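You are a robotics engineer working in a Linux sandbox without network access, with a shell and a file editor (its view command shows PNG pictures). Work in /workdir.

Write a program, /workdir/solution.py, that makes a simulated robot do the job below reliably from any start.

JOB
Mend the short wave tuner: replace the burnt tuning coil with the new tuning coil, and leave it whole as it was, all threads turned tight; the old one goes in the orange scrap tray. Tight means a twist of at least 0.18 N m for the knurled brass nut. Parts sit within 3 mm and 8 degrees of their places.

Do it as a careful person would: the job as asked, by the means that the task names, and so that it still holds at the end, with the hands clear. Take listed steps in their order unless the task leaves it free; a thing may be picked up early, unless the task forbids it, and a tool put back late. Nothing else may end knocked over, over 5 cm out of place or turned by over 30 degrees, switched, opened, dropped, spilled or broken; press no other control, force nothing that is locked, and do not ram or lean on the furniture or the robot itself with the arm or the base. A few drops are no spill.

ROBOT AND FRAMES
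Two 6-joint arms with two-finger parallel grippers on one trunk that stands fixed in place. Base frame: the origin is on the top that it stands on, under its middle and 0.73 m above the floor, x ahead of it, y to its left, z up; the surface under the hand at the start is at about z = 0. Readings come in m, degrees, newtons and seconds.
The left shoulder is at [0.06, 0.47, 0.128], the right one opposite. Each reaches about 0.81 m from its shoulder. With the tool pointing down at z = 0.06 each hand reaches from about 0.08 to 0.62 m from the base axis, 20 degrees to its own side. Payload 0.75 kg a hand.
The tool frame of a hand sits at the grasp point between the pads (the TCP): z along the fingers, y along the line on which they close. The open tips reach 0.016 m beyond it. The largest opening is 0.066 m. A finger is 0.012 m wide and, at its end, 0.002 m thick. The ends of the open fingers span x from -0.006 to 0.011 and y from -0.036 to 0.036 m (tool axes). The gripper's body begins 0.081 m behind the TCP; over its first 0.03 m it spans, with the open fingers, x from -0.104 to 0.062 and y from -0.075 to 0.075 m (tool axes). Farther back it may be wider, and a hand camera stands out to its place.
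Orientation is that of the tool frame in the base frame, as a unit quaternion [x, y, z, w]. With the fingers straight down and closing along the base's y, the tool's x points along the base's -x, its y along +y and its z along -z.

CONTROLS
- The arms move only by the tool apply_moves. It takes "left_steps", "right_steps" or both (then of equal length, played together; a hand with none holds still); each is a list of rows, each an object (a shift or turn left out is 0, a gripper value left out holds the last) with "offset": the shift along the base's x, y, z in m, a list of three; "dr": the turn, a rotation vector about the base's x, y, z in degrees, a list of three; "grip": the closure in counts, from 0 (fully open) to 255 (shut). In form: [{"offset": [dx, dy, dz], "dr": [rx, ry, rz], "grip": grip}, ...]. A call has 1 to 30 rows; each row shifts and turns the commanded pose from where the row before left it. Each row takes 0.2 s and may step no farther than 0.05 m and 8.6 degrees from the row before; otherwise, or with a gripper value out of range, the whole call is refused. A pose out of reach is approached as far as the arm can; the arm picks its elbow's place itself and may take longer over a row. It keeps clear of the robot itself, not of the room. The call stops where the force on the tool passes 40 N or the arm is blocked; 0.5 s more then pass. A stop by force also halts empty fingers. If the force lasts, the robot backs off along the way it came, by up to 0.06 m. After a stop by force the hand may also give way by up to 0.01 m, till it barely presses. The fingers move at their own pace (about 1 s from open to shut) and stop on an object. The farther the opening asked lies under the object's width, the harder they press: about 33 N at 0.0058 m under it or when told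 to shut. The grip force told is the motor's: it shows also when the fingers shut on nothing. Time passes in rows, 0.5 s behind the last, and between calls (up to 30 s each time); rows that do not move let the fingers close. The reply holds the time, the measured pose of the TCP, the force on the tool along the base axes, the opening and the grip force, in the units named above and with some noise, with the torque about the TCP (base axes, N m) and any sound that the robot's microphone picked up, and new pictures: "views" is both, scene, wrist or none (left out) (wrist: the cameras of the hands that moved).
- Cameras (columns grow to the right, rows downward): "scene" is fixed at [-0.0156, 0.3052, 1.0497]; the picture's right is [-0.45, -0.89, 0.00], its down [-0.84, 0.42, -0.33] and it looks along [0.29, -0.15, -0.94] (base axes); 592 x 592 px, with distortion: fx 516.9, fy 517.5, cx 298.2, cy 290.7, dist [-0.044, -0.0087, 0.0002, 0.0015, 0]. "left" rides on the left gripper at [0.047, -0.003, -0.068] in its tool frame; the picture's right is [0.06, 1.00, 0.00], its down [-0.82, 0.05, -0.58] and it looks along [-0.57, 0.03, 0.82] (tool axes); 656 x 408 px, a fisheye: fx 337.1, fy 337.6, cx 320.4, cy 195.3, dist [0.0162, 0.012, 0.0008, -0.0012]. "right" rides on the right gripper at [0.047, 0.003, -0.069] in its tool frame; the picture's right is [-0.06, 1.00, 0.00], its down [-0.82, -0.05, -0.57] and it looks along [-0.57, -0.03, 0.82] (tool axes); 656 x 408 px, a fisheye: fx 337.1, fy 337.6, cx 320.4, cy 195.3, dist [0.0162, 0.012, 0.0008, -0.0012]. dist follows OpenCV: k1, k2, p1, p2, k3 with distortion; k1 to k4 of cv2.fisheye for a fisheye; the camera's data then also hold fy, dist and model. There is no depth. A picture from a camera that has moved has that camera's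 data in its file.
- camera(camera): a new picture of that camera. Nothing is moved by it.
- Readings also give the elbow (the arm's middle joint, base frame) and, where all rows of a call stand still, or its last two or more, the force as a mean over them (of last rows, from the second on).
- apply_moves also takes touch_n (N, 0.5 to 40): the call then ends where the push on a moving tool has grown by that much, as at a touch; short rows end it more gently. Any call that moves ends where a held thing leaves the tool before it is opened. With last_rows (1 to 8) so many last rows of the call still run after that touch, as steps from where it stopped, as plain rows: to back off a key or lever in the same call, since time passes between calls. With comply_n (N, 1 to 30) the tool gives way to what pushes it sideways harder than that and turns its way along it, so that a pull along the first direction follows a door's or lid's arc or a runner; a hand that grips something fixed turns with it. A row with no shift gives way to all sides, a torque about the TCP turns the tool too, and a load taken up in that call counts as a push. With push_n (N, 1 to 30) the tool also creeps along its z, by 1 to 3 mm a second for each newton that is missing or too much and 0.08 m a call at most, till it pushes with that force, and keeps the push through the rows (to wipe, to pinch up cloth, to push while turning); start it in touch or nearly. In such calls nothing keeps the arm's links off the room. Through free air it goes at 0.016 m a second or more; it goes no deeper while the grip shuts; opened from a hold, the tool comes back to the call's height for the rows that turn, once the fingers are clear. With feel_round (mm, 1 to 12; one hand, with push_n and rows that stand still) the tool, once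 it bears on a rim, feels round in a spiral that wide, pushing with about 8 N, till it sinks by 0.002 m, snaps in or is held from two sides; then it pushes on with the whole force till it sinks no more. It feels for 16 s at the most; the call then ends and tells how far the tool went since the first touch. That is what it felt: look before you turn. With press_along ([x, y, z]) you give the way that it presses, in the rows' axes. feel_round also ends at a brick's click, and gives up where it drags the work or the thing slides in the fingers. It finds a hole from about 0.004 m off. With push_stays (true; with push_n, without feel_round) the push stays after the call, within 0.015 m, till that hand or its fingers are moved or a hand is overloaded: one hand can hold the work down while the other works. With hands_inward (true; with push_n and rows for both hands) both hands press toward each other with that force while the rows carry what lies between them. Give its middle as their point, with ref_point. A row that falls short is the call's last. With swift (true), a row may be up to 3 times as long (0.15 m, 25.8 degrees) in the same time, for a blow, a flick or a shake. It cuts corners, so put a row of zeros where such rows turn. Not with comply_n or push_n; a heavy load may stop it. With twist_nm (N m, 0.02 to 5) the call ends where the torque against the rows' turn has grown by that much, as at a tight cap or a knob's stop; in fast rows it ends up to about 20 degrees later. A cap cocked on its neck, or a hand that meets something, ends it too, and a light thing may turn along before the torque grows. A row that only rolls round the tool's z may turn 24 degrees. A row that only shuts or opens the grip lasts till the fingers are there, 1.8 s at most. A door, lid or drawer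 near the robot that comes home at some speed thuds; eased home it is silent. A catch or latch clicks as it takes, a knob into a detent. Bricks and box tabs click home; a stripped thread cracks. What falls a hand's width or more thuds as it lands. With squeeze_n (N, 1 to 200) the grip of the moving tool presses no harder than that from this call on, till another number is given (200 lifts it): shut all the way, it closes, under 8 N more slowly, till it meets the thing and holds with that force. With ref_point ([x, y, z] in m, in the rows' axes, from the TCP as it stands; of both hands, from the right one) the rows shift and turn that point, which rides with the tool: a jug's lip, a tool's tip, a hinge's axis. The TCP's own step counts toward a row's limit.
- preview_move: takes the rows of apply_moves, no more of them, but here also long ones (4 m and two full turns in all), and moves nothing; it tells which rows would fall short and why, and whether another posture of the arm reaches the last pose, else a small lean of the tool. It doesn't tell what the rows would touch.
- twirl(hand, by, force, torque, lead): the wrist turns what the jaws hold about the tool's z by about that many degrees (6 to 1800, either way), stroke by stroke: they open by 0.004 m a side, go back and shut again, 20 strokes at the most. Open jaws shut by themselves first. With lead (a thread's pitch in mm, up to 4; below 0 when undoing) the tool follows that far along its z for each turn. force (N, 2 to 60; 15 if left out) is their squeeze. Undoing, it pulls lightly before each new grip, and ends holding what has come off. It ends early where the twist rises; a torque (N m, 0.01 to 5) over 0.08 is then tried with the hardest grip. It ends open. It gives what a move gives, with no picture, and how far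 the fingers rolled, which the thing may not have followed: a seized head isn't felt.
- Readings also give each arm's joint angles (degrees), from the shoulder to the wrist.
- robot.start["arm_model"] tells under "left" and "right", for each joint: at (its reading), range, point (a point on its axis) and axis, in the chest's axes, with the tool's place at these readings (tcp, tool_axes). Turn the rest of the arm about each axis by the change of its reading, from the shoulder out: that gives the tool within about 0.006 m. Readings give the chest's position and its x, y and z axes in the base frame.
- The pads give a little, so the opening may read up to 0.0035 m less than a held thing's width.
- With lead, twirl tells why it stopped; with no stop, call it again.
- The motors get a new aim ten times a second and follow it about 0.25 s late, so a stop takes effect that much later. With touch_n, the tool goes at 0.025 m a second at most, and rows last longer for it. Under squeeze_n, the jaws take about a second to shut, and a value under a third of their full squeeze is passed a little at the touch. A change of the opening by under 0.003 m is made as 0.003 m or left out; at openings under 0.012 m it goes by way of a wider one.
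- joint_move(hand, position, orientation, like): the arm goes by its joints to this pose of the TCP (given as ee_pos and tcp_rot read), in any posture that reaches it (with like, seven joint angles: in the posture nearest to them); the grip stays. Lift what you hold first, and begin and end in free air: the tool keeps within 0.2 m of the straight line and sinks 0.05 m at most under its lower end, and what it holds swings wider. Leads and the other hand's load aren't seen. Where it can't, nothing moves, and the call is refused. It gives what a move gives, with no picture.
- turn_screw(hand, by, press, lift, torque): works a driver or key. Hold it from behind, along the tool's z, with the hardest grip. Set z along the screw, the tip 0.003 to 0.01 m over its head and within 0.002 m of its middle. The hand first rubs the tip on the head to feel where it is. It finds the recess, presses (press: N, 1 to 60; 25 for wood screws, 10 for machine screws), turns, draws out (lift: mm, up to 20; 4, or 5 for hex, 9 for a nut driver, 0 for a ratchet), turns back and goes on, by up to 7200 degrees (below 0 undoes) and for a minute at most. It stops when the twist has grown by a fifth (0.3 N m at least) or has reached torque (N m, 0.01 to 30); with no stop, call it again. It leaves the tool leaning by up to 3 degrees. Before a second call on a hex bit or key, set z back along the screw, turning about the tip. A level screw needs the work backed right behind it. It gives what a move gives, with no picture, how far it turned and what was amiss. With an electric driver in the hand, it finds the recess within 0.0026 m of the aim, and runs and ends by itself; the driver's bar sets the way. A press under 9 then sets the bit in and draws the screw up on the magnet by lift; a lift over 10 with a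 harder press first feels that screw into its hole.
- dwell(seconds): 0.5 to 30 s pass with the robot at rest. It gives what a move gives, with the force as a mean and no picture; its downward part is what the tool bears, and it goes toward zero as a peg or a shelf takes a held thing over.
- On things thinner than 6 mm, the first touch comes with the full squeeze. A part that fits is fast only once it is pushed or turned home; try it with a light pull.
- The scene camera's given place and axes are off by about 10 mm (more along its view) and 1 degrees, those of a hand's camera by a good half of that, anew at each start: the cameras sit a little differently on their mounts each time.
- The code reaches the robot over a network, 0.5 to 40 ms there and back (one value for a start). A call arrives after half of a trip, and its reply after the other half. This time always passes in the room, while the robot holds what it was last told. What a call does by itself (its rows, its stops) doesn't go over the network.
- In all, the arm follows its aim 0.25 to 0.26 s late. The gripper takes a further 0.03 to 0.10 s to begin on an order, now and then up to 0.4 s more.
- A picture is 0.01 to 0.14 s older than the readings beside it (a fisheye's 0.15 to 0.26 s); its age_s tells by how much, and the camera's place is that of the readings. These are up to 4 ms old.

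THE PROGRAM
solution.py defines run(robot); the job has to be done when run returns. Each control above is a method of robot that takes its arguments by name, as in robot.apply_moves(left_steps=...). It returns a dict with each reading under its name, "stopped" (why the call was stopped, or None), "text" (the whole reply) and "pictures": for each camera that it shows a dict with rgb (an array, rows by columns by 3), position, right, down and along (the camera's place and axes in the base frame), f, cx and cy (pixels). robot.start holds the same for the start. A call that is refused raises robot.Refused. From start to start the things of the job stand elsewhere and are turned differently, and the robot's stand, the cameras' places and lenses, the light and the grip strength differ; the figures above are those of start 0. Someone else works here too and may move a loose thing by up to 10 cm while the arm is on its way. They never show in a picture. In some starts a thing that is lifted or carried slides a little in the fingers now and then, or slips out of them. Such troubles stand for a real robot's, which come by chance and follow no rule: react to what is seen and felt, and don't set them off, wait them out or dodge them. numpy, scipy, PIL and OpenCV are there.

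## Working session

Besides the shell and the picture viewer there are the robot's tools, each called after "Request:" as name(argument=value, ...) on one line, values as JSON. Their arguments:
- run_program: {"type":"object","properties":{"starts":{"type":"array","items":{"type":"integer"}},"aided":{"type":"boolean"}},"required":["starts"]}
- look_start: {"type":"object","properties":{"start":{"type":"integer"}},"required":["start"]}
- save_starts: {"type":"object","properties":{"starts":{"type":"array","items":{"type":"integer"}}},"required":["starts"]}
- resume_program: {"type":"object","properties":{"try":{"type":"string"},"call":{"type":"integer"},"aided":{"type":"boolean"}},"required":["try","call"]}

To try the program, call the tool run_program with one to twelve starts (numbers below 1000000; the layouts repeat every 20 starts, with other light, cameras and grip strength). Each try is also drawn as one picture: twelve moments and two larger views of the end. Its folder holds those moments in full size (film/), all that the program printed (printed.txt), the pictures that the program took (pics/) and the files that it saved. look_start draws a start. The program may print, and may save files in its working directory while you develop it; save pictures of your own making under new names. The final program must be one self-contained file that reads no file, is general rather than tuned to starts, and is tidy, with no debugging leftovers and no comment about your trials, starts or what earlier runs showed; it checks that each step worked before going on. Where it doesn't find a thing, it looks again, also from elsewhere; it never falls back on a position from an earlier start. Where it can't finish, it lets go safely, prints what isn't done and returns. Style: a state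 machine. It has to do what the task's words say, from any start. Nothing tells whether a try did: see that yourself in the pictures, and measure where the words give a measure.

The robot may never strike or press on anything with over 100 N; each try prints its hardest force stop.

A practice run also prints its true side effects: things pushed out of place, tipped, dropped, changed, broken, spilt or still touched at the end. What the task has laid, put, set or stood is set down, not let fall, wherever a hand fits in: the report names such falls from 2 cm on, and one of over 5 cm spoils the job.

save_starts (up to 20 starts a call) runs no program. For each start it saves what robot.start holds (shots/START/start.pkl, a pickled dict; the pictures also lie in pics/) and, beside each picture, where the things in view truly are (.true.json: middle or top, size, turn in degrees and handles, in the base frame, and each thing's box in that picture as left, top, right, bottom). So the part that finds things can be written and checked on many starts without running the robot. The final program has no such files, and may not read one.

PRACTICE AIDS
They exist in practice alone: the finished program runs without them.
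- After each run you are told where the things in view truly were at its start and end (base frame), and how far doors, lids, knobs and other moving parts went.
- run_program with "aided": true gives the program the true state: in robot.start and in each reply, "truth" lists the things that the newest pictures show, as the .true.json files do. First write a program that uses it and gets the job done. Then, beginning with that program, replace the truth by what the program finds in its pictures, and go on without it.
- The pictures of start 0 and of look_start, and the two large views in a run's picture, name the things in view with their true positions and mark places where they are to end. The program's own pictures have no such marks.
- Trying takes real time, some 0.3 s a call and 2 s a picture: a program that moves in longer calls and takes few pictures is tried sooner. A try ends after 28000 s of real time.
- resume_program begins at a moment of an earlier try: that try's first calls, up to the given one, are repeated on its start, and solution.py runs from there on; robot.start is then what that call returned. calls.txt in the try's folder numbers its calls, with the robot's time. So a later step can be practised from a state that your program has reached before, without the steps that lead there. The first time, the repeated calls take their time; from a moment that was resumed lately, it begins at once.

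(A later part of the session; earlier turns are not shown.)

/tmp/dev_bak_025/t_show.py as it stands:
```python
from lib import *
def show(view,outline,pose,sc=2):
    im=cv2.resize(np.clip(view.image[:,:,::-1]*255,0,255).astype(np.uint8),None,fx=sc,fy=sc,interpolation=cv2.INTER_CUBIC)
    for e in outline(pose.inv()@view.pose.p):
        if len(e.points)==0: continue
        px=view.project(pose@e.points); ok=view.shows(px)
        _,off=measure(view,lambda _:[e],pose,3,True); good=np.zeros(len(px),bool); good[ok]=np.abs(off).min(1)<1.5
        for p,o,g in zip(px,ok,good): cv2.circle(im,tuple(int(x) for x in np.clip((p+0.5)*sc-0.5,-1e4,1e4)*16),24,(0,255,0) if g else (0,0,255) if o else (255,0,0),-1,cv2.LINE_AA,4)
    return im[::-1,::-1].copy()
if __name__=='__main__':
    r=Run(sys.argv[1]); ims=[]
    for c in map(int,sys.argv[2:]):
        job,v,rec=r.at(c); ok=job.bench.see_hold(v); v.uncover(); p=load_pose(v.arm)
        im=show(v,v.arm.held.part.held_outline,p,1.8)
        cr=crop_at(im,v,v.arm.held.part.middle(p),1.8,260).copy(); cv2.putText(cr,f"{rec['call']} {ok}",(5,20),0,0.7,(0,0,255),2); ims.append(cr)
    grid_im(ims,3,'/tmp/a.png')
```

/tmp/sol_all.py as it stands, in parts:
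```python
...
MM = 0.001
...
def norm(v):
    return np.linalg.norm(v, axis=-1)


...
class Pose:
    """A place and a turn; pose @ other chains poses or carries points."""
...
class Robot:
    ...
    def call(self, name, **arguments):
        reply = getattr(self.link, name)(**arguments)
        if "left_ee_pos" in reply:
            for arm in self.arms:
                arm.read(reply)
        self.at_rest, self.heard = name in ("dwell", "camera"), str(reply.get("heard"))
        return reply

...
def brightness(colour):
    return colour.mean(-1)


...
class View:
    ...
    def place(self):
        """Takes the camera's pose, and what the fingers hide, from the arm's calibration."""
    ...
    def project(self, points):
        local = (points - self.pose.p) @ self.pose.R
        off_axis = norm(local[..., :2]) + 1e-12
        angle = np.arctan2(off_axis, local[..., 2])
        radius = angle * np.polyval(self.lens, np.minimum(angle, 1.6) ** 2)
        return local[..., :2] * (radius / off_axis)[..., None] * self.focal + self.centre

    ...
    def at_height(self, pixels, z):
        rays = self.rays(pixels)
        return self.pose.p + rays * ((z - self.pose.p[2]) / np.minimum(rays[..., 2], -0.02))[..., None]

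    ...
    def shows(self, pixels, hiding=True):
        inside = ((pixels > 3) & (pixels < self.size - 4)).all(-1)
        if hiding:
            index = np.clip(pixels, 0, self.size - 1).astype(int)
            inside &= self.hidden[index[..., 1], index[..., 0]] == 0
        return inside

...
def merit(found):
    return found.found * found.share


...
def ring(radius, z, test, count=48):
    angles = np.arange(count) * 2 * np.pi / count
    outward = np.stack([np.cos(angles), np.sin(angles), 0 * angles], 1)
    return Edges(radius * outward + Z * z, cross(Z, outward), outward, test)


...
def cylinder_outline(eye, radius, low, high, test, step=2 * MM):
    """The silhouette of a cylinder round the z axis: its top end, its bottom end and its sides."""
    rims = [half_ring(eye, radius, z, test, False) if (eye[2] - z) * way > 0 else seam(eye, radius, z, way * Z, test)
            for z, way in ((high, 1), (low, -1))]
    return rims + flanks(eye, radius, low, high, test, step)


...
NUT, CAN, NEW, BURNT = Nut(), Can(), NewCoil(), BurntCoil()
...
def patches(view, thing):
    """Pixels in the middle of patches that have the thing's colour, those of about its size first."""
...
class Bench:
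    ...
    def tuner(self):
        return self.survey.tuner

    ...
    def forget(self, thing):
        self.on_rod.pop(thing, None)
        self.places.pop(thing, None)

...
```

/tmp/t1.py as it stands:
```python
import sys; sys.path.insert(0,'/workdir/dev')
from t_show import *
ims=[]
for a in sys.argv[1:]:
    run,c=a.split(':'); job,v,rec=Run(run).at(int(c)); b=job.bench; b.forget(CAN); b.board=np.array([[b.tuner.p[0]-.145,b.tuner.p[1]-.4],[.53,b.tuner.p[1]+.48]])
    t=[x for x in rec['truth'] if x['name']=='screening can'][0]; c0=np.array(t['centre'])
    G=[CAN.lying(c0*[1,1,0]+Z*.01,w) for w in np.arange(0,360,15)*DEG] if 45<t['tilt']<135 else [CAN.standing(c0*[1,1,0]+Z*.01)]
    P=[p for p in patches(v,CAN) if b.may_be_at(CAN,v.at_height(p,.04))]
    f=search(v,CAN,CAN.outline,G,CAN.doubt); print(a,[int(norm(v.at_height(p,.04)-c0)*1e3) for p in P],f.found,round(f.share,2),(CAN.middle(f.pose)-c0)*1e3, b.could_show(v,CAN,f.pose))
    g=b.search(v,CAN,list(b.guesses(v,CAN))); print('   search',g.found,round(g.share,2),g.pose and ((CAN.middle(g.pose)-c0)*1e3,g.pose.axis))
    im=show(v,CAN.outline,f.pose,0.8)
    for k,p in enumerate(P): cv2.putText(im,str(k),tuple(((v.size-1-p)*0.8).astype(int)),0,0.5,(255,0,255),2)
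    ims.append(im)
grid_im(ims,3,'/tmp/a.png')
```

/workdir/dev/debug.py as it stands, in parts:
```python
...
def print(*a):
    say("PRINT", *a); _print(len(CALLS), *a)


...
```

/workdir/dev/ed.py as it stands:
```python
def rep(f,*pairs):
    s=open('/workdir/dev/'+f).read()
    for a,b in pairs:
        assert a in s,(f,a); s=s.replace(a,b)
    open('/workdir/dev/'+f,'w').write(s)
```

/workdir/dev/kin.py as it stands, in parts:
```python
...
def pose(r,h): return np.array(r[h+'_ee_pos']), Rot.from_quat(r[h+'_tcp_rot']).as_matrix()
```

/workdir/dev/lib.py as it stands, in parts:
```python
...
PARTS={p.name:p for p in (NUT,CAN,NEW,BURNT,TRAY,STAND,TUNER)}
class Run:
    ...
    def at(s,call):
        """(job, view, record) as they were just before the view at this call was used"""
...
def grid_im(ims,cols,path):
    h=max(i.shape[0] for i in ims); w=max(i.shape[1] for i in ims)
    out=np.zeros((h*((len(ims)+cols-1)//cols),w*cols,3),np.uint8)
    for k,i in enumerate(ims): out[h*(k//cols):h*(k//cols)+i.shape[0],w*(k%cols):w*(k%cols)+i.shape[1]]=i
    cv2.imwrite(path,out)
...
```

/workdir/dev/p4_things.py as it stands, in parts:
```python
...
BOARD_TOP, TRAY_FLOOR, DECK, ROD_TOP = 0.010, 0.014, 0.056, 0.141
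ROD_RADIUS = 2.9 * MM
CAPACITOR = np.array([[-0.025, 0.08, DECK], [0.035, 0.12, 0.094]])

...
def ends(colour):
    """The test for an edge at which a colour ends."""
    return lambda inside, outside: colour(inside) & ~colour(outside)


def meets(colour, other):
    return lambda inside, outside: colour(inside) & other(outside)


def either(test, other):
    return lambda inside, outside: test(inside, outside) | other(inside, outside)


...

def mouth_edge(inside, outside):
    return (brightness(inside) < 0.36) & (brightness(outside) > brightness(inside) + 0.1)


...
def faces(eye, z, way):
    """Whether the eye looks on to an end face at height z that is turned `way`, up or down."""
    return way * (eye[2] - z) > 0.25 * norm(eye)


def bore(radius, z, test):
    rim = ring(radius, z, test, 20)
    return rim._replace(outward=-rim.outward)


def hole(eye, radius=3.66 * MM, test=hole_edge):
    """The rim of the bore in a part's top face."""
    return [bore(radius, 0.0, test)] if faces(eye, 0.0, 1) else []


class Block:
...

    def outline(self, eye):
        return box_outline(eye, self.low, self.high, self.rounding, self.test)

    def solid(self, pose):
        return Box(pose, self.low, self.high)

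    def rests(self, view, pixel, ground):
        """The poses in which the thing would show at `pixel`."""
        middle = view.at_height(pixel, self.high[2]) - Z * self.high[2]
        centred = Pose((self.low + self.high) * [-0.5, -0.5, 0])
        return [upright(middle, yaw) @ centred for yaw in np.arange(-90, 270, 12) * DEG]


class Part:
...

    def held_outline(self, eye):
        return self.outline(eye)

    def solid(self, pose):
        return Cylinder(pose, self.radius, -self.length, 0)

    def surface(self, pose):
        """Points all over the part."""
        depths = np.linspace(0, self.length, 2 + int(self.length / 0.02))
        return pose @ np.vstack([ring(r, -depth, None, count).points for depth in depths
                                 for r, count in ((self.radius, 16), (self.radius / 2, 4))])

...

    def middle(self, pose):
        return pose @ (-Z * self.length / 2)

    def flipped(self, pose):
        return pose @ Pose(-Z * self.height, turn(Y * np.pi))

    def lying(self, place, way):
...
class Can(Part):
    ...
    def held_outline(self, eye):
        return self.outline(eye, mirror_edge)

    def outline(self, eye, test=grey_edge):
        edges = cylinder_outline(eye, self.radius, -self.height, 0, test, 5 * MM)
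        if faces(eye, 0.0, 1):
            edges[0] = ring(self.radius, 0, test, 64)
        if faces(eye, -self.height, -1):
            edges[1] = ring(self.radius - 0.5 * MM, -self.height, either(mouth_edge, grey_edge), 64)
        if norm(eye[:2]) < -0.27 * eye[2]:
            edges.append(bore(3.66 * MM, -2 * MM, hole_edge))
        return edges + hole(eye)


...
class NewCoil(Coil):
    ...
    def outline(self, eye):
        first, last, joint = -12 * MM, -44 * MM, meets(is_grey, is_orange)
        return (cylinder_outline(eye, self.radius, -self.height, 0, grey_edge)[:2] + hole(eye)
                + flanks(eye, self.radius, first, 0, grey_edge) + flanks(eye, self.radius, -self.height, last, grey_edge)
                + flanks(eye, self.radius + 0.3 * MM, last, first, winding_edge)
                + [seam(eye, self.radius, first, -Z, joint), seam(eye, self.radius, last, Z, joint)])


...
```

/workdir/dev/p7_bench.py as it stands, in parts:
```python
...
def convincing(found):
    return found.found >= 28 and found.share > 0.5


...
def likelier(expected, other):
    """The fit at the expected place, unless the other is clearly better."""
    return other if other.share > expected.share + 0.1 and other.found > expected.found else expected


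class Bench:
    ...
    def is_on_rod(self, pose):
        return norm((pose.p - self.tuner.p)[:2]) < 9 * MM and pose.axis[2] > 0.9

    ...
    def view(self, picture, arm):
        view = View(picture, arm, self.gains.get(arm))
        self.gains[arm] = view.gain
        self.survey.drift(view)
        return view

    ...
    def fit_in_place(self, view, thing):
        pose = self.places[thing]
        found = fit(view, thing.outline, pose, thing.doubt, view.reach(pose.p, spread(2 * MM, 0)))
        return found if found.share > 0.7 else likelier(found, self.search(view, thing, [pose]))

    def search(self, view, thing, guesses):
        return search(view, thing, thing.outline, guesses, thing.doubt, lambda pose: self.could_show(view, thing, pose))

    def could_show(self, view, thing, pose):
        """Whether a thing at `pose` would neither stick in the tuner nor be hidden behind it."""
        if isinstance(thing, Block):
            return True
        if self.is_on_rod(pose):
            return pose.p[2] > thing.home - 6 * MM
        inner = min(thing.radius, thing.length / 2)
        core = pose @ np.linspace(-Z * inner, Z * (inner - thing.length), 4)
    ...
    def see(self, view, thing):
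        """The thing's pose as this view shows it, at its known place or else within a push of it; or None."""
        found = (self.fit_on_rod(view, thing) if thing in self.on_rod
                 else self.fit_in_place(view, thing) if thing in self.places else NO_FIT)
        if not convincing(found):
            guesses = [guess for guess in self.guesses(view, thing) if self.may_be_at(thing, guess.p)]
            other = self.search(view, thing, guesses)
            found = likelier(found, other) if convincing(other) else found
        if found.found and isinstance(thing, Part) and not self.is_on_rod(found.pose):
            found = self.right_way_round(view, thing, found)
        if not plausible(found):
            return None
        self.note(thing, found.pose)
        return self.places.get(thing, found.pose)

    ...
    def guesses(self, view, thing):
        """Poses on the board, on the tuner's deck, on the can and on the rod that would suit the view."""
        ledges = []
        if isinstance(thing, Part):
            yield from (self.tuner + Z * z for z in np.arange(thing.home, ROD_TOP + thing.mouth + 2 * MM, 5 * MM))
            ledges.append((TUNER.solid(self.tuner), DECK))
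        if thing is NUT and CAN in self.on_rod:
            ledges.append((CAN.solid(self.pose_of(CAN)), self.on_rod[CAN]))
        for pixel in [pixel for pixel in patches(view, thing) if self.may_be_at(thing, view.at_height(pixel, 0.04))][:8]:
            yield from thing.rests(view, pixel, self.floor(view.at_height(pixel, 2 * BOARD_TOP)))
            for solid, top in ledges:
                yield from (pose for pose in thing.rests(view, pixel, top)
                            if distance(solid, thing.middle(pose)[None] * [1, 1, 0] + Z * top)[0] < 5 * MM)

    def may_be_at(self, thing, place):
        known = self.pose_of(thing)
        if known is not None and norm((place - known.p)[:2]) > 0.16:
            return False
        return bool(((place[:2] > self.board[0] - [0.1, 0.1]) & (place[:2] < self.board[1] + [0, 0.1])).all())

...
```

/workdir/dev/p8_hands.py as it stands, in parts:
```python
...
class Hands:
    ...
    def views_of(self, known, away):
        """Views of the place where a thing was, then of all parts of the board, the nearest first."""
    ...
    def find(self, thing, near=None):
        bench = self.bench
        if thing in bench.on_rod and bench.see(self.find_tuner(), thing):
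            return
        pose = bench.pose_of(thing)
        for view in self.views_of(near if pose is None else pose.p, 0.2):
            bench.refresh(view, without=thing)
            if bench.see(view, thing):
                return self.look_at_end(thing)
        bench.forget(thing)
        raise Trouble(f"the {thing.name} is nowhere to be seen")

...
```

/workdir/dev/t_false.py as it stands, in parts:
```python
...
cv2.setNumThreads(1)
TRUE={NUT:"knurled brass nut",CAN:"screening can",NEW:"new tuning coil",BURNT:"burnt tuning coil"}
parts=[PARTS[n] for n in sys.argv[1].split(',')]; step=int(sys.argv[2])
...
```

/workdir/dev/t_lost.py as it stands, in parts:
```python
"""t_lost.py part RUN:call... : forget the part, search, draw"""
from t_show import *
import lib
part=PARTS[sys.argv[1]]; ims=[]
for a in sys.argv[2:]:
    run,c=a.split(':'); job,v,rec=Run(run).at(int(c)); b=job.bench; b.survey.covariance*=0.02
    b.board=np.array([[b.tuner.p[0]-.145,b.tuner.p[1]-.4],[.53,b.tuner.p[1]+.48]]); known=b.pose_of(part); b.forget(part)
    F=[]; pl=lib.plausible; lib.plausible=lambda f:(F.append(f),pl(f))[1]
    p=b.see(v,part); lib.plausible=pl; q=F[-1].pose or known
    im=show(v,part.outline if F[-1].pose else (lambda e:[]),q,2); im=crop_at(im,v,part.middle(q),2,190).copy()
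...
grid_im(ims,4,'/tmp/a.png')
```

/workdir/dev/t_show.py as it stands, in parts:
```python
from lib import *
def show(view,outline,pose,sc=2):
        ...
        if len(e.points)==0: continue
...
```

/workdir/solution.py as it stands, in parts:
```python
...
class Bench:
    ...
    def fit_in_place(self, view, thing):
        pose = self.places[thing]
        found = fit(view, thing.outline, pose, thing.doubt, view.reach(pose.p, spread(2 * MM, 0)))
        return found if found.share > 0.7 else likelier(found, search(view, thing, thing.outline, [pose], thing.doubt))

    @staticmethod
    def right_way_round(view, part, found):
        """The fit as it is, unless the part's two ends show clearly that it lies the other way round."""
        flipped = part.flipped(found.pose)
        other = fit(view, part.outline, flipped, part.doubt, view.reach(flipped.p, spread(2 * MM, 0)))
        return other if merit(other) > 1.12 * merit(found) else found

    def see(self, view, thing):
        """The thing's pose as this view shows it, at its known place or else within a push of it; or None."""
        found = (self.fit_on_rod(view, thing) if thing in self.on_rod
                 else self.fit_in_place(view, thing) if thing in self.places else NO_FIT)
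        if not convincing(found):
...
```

View /tmp/b.png

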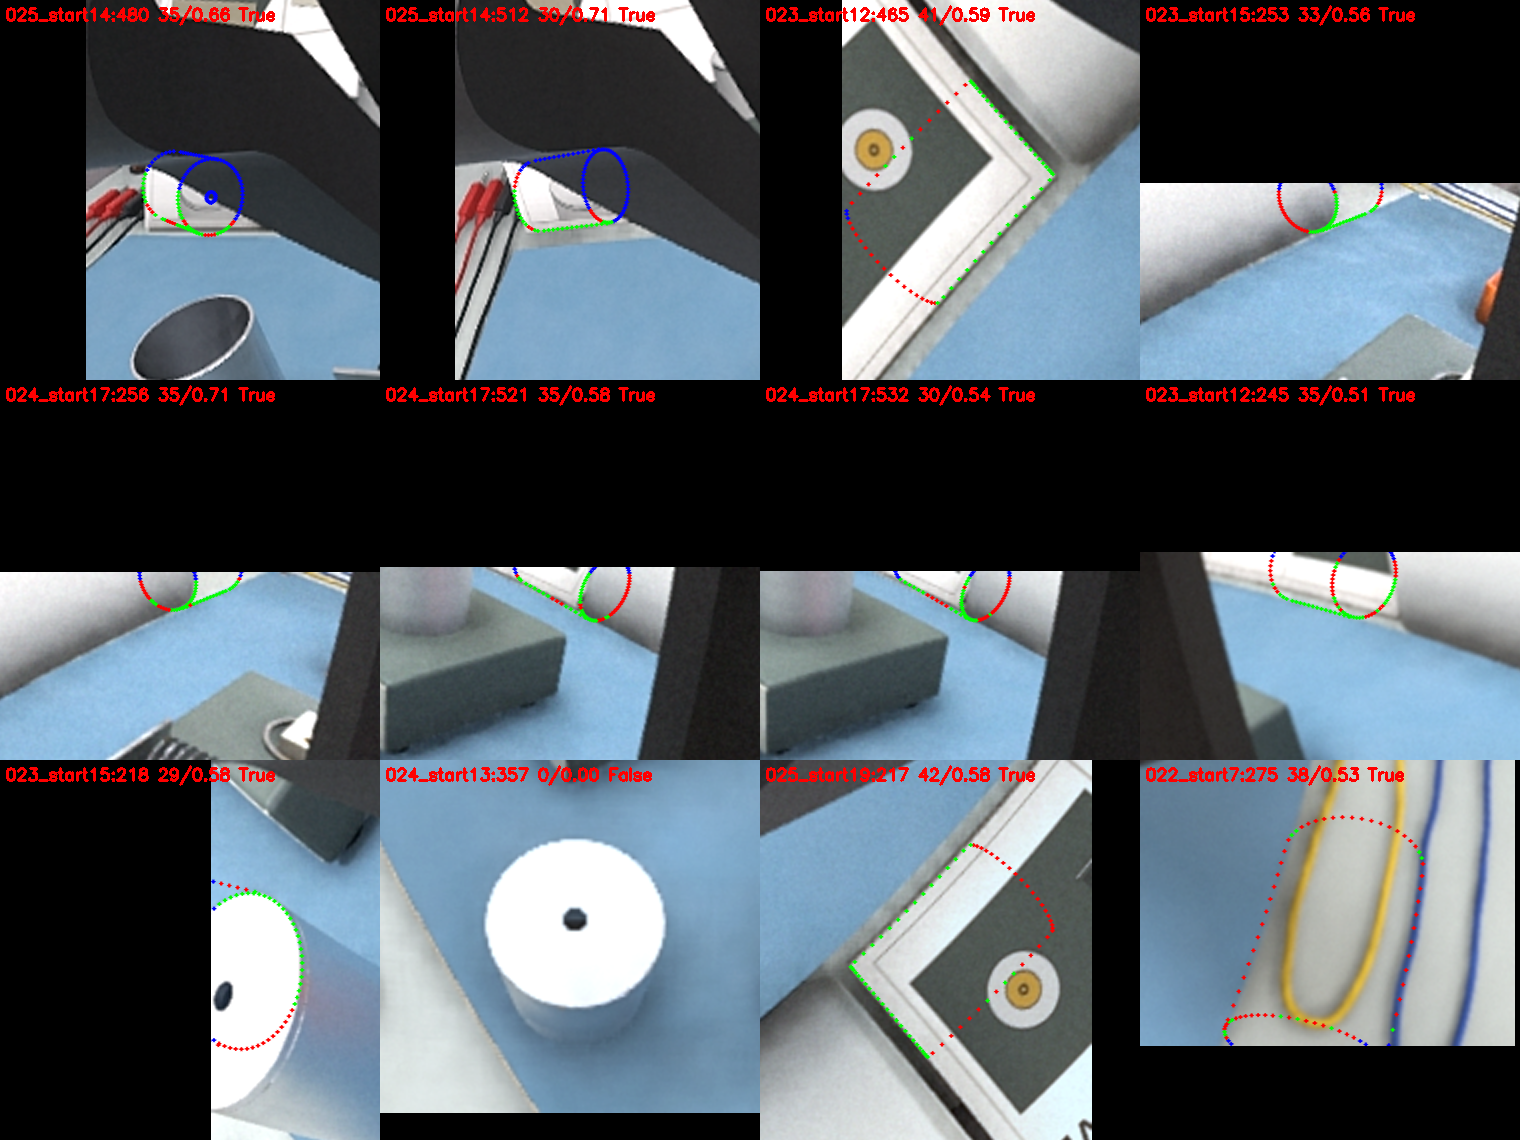

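View /tmp/a.png

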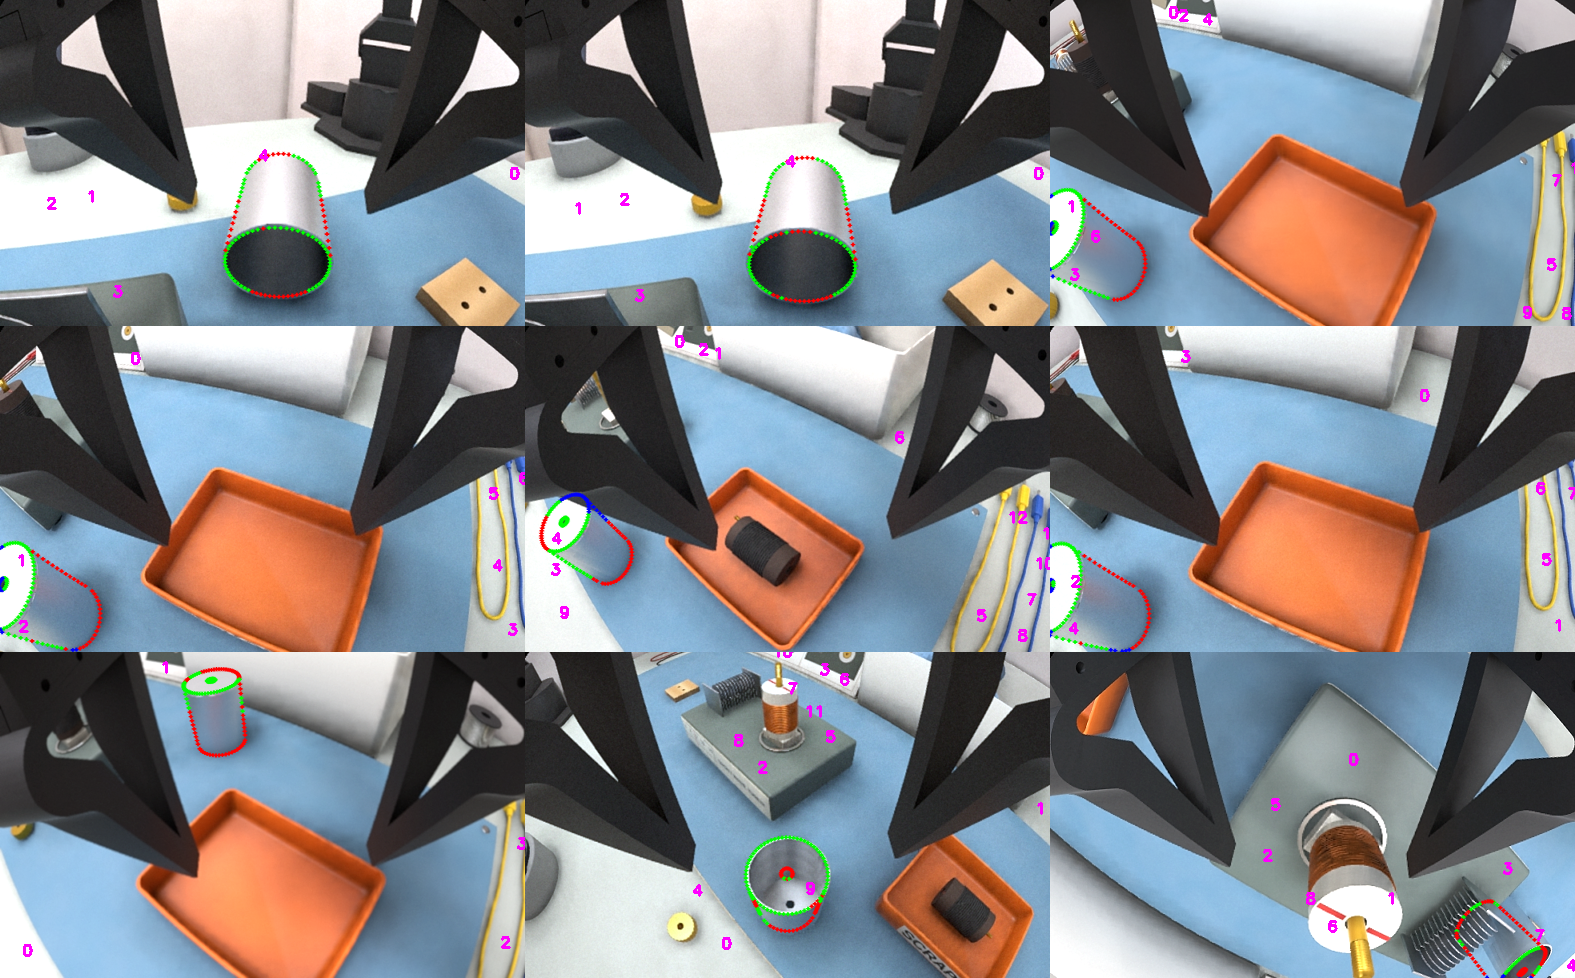

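```bash
cd /workdir/dev; python3 - <<'E'
from ed import rep
rep('p7_bench.py',('''        return found if found.share > 0.7 else likelier(found, self.search(view, thing, [pose]))

    def search(self, view, thing, guesses):
        return search(view, thing, thing.outline, guesses, thing.doubt, lambda pose: self.could_show(view, thing, pose))

    def could_show(self, view, thing, pose):
        """Whether a thing at `pose` would neither stick in the tuner nor be hidden behind it."""
        if isinstance(thing, Block):
            return True
        if self.is_on_rod(pose):
            return pose.p[2] > thing.home - 6 * MM
''','''        return found if found.share > 0.7 else likelier(found, search(view, thing, thing.outline, [pose], thing.doubt))

    def could_show(self, view, thing, pose):
        """Whether a thing could be at `pose`, clear of the tuner, and would be in plain sight there."""
        if not self.may_be_at(thing, pose.p):
            return False
        if isinstance(thing, Block):
            return True
        if self.is_on_rod(pose):
            return pose.p[2] > thing.home - 6 * MM
        if view.shows(view.project(thing.surface(pose))).mean() < 0.75:
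            return False
'''),
('''            guesses = [guess for guess in self.guesses(view, thing) if self.may_be_at(thing, guess.p)]
            other = self.search(view, thing, guesses)
''','''            other = search(view, thing, thing.outline, list(self.guesses(view, thing)), thing.doubt,
                           lambda pose: self.could_show(view, thing, pose))
'''),
('''view.at_height(pixel, 0.04))][:8]''','''view.at_height(pixel, 0.04))][:12]'''),
('''(place[:2] < self.board[1] + [0, 0.1])''','''(place[:2] < self.board[1] + [-0.01, 0.1])'''))
rep('p4_things.py',('''            edges[0] = ring(self.radius, 0, test, 64)
''','''            edges[0] = ring(self.radius, 0, either(test, meets(is_board, is_pale)), 64)
'''))
E
export OMP_NUM_THREADS=1; python3 t_false.py can 1; python3 /tmp/t1.py 024_start13:357
```

```text
('can', 'inv', 'FALSE') 2 025_start14:480(32/0.6) 025_start14:639(33/0.51)
('can', 'inv', 'none') 6 025_start14:436(0/0.0) 025_start14:455(0/0.0) 025_start14:464(0/0.0) 025_start14:468(0/0.0) 025_start14:504(0/0.0) 025_start14:664(0/0.0)
('can', 'inv', 'ok') 10 [0.54 0.55 0.62]
('can', 'lie', 'none') 49 023_start12:547(0/0.0) 023_start12:551(0/0.0) 023_start12:554(0/0.0) 023_start12:561(0/0.0) 023_start12:568(0/0.0) 023_start12:575(0/0.0) 023_start12:579(0/0.0) 023_start12:582(0/0.0) 023_start12:586(0/0.0)
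('can', 'lie', 'ok') 54 [0.62 0.66 0.9 ]
('can', 'out', 'FALSE') 10 023_start12:465(34/0.6) 023_start15:154(46/0.51) 023_start15:275(35/0.62) 024_start13:221(32/0.53) 025_start14:268(47/0.51) 025_start14:316(34/0.6) 025_start14:579(43/0.61) 025_start19:187(59/0.52) 025_start19:662(43/0.51)
('can', 'out', 'none') 203 
('can', 'out', 'ok') 6 [0.56 0.57 0.6 ]
('can', 'stand', 'FALSE') 1 022_start7:275(38/0.53)
('can', 'stand', 'none') 4 023_start12:245(0/0.0) 024_start13:217(0/0.0) 025_start14:260(0/0.0) 022_start7:235(0/0.0)
('can', 'stand', 'ok') 77 [0.57 0.64 0.71]
207 s
024_start13:357 [88, 61, 130, 184, 12, 191, 33, 260, 226, 146] 105 0.82 [1.   0.98 0.18] TrueTraceback (most recent call last):
  File "/tmp/t1.py", line 10, in <module>
    g=b.search(v,CAN,list(b.guesses(v,CAN))); print('   search',g.found,round(g.share,2),g.pose and ((CAN.middle(g.pose)-c0)*1e3,g.pose.axis))
      ^^^^^^^^
AttributeError: 'Bench' object has no attribute 'search'
```

```bash
cd /workdir/dev; sed -i 's/g=b.search(v,CAN,list(b.guesses(v,CAN)))/g=search(v,CAN,CAN.outline,list(b.guesses(v,CAN)),CAN.doubt,lambda p:b.could_show(v,CAN,p))/' /tmp/t1.py; python3 t_lost.py can 025_start14:480 025_start14:639 023_start12:465 023_start15:275 024_start13:221 025_start14:268 025_start14:316 025_start14:579 025_start19:187 025_start19:662 && cp /tmp/a.png /tmp/b.png;  python3 /tmp/t1.py 023_start12:551 023_start12:579 023_start12:586 
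```

```text
023_start12:551 [3, 233, 113, 495, 168, 378, 280, 62, 296] 41 0.95 [-3.81  2.66  0.88] False
   search 45 0.41 (array([ 46.63, -71.97,  43.15]), array([-0.02, -1.  ,  0.05]))
023_start12:579 [238, 3, 105, 234, 168, 377, 281, 61, 293] 42 0.98 [-3.65  2.83  1.04] False
   search 40 0.36 (array([ 46.57, -71.96,  43.06]), array([-0.01, -1.  ,  0.04]))
023_start12:586 [3, 234, 104, 169, 380, 280, 60, 293] 42 0.98 [-3.47  2.89  0.84] False
   search 41 0.37 (array([ 46.8 , -71.99,  42.7 ]), array([-0.02, -1.  ,  0.07]))
```

View /tmp/b.png

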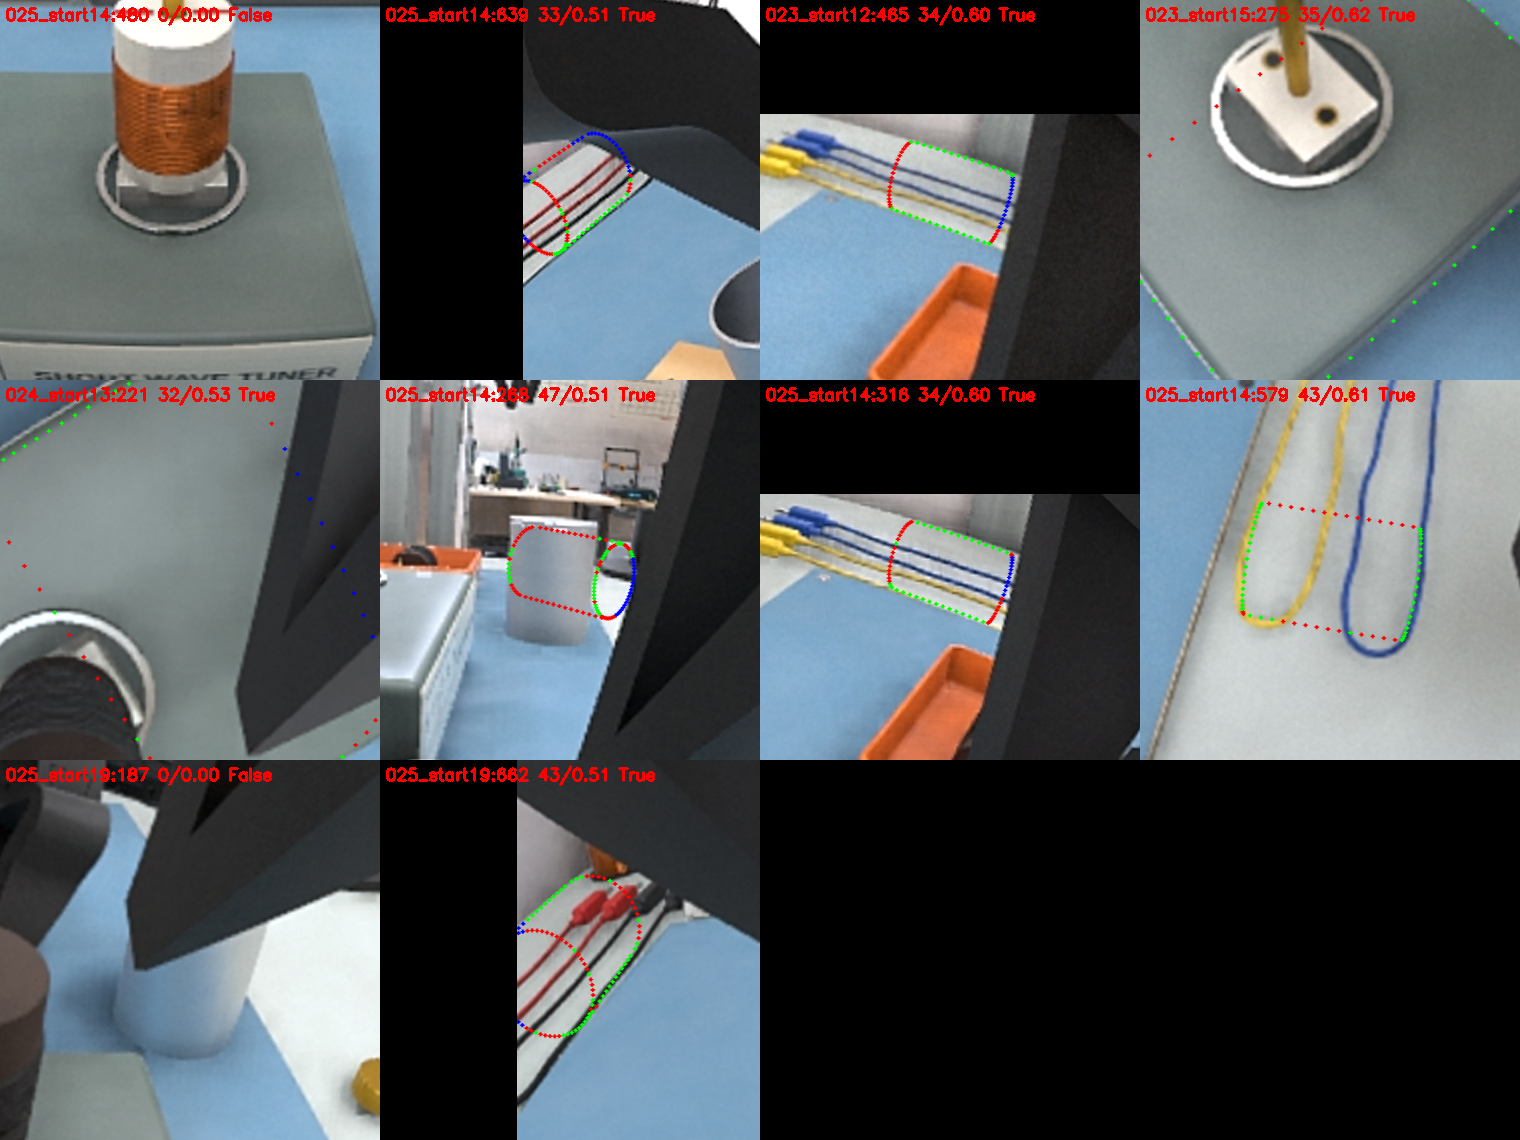

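View /tmp/a.png

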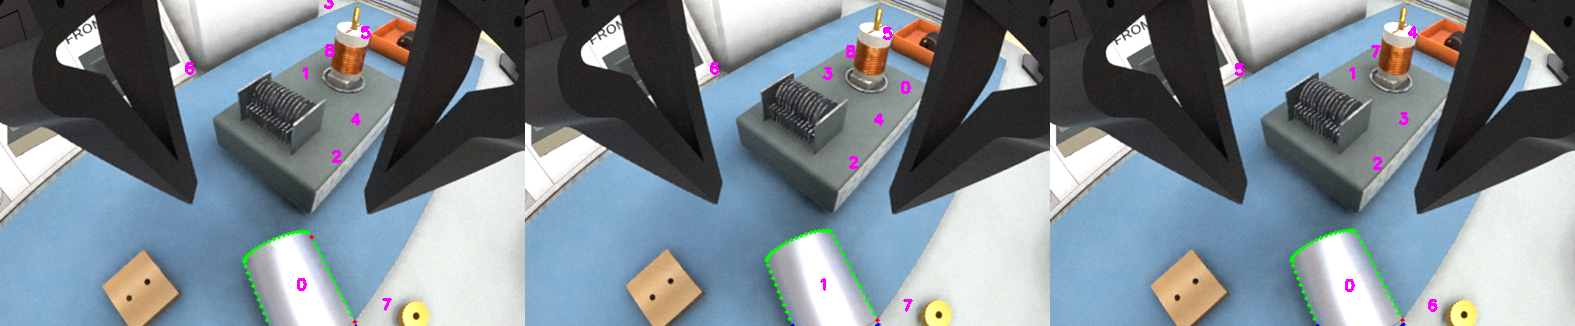

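```bash
cd /workdir/dev; python3 - <<'E'
from ed import rep
rep('p7_bench.py',('''            found = likelier(found, other) if convincing(other) else found
''','''            found = likelier(found, other) if convincing(other) and merit(other) > 27 else found
'''))
rep('p8_hands.py',('''        for view in self.views_of(near if pose is None else pose.p, 0.2):''','''        for view in self.views_of(near if pose is None else thing.middle(pose), 0.2):'''))
rep('p4_things.py',('''    def rests(self, view, pixel, ground):
        """The poses in which the thing would show at `pixel`."""
''','''    def middle(self, pose):
        return pose @ ((self.low + self.high) / 2)

    def rests(self, view, pixel, ground):
        """The poses in which the thing would show at `pixel`."""
'''),
('''def hole(eye, radius=3.66 * MM, test=hole_edge):
    """The rim of the bore in a part's top face."""
    return [bore(radius, 0.0, test)] if faces(eye, 0.0, 1) else []
''','''def holes(eye, height, radius=BORE, test=hole_edge):
    """The rim of a part's bore, in whichever end face the eye looks on."""
    return [bore(radius, z, test) for z, way in ((0.0, 1), (-height, -1)) if faces(eye, z, way)]
'''),
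('''ROD_RADIUS = 2.9 * MM
''','''ROD_RADIUS, BORE = 2.9 * MM, 3.66 * MM
'''),
('''    def outline(self, eye):
        edges = cylinder_outline(eye, self.radius, -9.8 * MM, 0, ends(is_brass)) + hole(eye, 3.2 * MM, thread_edge)
        if faces(eye, -self.height, -1):
            edges += [bore(3.2 * MM, -self.height, thread_edge), ring(8.6 * MM, -self.height, meets(is_brass, is_brass), 32)]
        return edges
''','''    def held_outline(self, eye):
        return [edges._replace(test=either(edges.test, glare_edge)) for edges in self.outline(eye)]

    def outline(self, eye):
        edges = cylinder_outline(eye, self.radius, -9.8 * MM, 0, ends(is_brass))
        if faces(eye, -self.height, -1):
            edges.append(ring(8.6 * MM, -self.height, meets(is_brass, is_brass), 32))
        return edges + holes(eye, self.height, 3.2 * MM, thread_edge)
'''),
('''            edges[0] = ring(self.radius, 0, either(test, meets(is_board, is_pale)), 64)
''','''            edges[0] = ring(self.radius, 0, either(test, meets(is_board, is_pale)), 64)
            edges.append(bore(BORE, 0, hole_edge))
'''),
('''            edges.append(bore(3.66 * MM, -2 * MM, hole_edge))
        return edges + hole(eye)
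''','''            edges.append(bore(BORE, -2 * MM, hole_edge))
        return edges
'''),
('''grey_edge)[:2] + hole(eye)''','''grey_edge)[:2] + holes(eye, self.height)'''),
('''def mouth_edge(''','''def glare_edge(inside, outside):
    return (brightness(inside) > 0.85) & (brightness(outside) < brightness(inside) - 0.15)


def mouth_edge('''))
E
export OMP_NUM_THREADS=1; python3 t_false.py "can,nut" 1; python3 t_show.py 025_start19 642 645 679 715 719
```

```text
('can', 'inv', 'none') 9 025_start14:436(0/0.0) 025_start14:455(0/0.0) 025_start14:464(0/0.0) 025_start14:468(0/0.0) 025_start14:480(0/0.0) 025_start14:504(0/0.0) 025_start14:639(0/0.0) 025_start14:664(0/0.0) 025_start14:684(0/0.0)
('can', 'inv', 'ok') 9 [0.55 0.58 0.64]
('can', 'lie', 'none') 50 023_start12:547(0/0.0) 023_start12:551(0/0.0) 023_start12:554(0/0.0) 023_start12:561(0/0.0) 023_start12:568(0/0.0) 023_start12:575(0/0.0) 023_start12:579(0/0.0) 023_start12:582(0/0.0) 023_start12:586(0/0.0)
('can', 'lie', 'ok') 53 [0.62 0.69 0.9 ]
('can', 'out', 'FALSE') 1 025_start19:187(59/0.52)
('can', 'out', 'none') 212 
('can', 'out', 'ok') 6 [0.56 0.57 0.6 ]
('can', 'stand', 'none') 8 023_start12:245(0/0.0) 024_start13:217(0/0.0) 024_start17:433(0/0.0) 024_start17:439(0/0.0) 025_start14:260(0/0.0) 025_start19:217(0/0.0) 022_start7:235(0/0.0) 022_start7:275(0/0.0)
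('can', 'stand', 'ok') 74 [0.58 0.64 0.71]
('nut', 'inv', 'ok') 5 [0.8  0.8  0.84]
('nut', 'lie', 'none') 26 024_start17:430(0/0.0) 024_start17:436(0/0.0) 024_start17:503(0/0.0) 024_start17:512(0/0.0) 024_start17:521(0/0.0) 024_start17:532(0/0.0) 024_start17:541(0/0.0) 024_start17:550(0/0.0) 024_start17:559(0/0.0)
('nut', 'lie', 'ok') 31 [0.72 0.84 1.  ]
('nut', 'out', 'none') 263 
('nut', 'out', 'ok') 118 [0.72 0.81 0.89]
('nut', 'stand', 'none') 15 024_start13:503(0/0.0) 025_start19:328(0/0.0) 025_start19:368(0/0.0) 022_start7:203(0/0.0) 022_start7:230(0/0.0) 022_start7:235(0/0.0) 022_start7:323(0/0.0) 022_start7:326(0/0.0) 022_start7:330(0/0.0)
('nut', 'stand', 'ok') 92 [0.62 0.82 0.95]
332 s
```

```bash
cd /workdir/dev; export OMP_NUM_THREADS=1; python3 t_false.py "new coil,burnt coil" 1
```

```text
('burnt coil', 'lie', 'FALSE') 1 025_start14:378(50/0.62)
('burnt coil', 'lie', 'none') 15 023_start12:506(0/0.0) 023_start15:400(0/0.0) 023_start15:470(0/0.0) 023_start15:484(0/0.0) 023_start15:498(0/0.0) 023_start15:512(0/0.0) 023_start15:526(0/0.0) 023_start15:554(0/0.0) 024_start13:362(0/0.0)
('burnt coil', 'lie', 'ok') 39 [0.54 0.61 0.77]
('burnt coil', 'out', 'FALSE') 6 023_start12:534(54/0.55) 024_start13:388(67/0.7) 024_start13:404(45/0.63) 025_start14:544(83/0.86) 025_start19:584(55/0.57) 025_start19:587(55/0.57)
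('burnt coil', 'out', 'none') 281 
('burnt coil', 'out', 'ok') 15 [0.62 0.64 0.74]
('burnt coil', 'stand', 'none') 2 024_start17:196(0/0.0) 025_start19:187(0/0.0)
('burnt coil', 'stand', 'ok') 37 [0.6  0.65 0.81]
('new coil', 'lie', 'none') 5 023_start12:60(0/0.0) 023_start12:104(0/0.0) 023_start12:149(0/0.0) 024_start13:257(0/0.0) 025_start19:250(0/0.0)
('new coil', 'lie', 'ok') 31 [0.59 0.81 0.88]
('new coil', 'out', 'none') 208 
('new coil', 'out', 'ok') 29 [0.55 0.61 0.7 ]
('new coil', 'stand', 'ok') 127 [0.55 0.62 0.73]
239 s
```

```bash
cd /workdir/dev; cp /tmp/a.png /tmp/c.png; cat > t_miss.py <<'E'
"""t_miss.py part RUN:call... : whole views with the patches and the truth marked"""
from t_show import *
TRUE={NUT:"knurled brass nut",CAN:"screening can",NEW:"new tuning coil",BURNT:"burnt tuning coil"}
part=PARTS[sys.argv[1]]; ims=[]
for a in sys.argv[2:]:
    run,c=a.split(':'); job,v,rec=Run(run).at(int(c)); b=job.bench; b.forget(part); b.board=np.array([[b.tuner.p[0]-.145,b.tuner.p[1]-.42],[.535,b.tuner.p[1]+.48]])
    t=[x for x in rec['truth'] if x['name']==TRUE[part]]; c0=np.array(t[0]['centre']) if t else np.zeros(3)
    P=[p for p in patches(v,part) if b.may_be_at(part,v.at_height(p,.04))]
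    g=search(v,part,part.outline,list(b.guesses(v,part)),part.doubt,lambda p:b.could_show(v,part,p))
    print(a,[int(norm(v.at_height(p,c0[2])-c0)*1e3) for p in P],g.found,round(g.share,2),g.pose and ((part.middle(g.pose)-c0)*1e3).round())
    im=show(v,part.outline if g.pose else (lambda e:[]),g.pose or Pose(),0.7)
    for k,p in enumerate(P): cv2.putText(im,str(k),tuple(((v.size-1-p)*0.7).astype(int)),0,0.4,(255,0,255),1)
    cv2.circle(im,tuple(((v.size-1-v.project(c0))*0.7).astype(int)),25,(0,255,255),1); cv2.putText(im,a,(5,15),0,0.5,(0,0,255),2)
    ims.append(im)
grid_im(ims,3,'/tmp/a.png')
E
python3 t_miss.py nut 024_start17:430 024_start17:436 024_start17:503 024_start17:512 024_start13:503 025_start19:328 025_start19:368 022_start7:203 022_start7:323 && cp /tmp/a.png /tmp/b.png; python3 t_miss.py "burnt coil" 025_start14:378 023_start12:534 024_start13:388 025_start14:544 025_start19:584 023_start12:506 023_start15:400 024_start13:362 024_start17:196
```

```text
024_start17:430 [3] 36 0.69 [-3. -0.  2.]
024_start17:436 [3] 31 0.6 [-3. -0.  2.]
024_start17:503 [3] 29 0.56 [-4. -3.  2.]
024_start17:512 [4] 29 0.56 [-4. -3.  2.]
024_start13:503 [] 0 0.0 None
025_start19:328 [437, 428, 410, 8] 38 0.37 [186. 363.  15.]
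025_start19:368 [9] 24 0.32 [ 4. -1. -1.]
022_start7:203 [4, 151] 37 0.51 [ 0.  3. -1.]
022_start7:323 [507, 5, 145] 43 0.59 [-1.  1. -3.]
025_start14:378 [5, 457, 570] 50 0.62 [ 19. -10.  -9.]
023_start12:534 [27, 307] 54 0.55 [  4. -30.  -6.]
024_start13:388 [13, 316, 292, 293, 323, 360, 341] 67 0.7 [  5. -23. -13.]
025_start14:544 [5, 307, 227, 424, 340] 72 0.74 [  9. -23.  -8.]
025_start19:584 [34, 364, 297] 55 0.57 [  7. -25. -10.]
023_start12:506 [17, 316] 47 0.48 [ 15. -36.  -6.]
023_start15:400 [12, 143] 10 0.1 [-87. 127.  -3.]
024_start13:362 [22, 36] 48 0.5 [  7. -13.  -5.]
024_start17:196 [138, 138, 202, 185, 95, 8] 51 0.53 [-4. -1.  1.]
```

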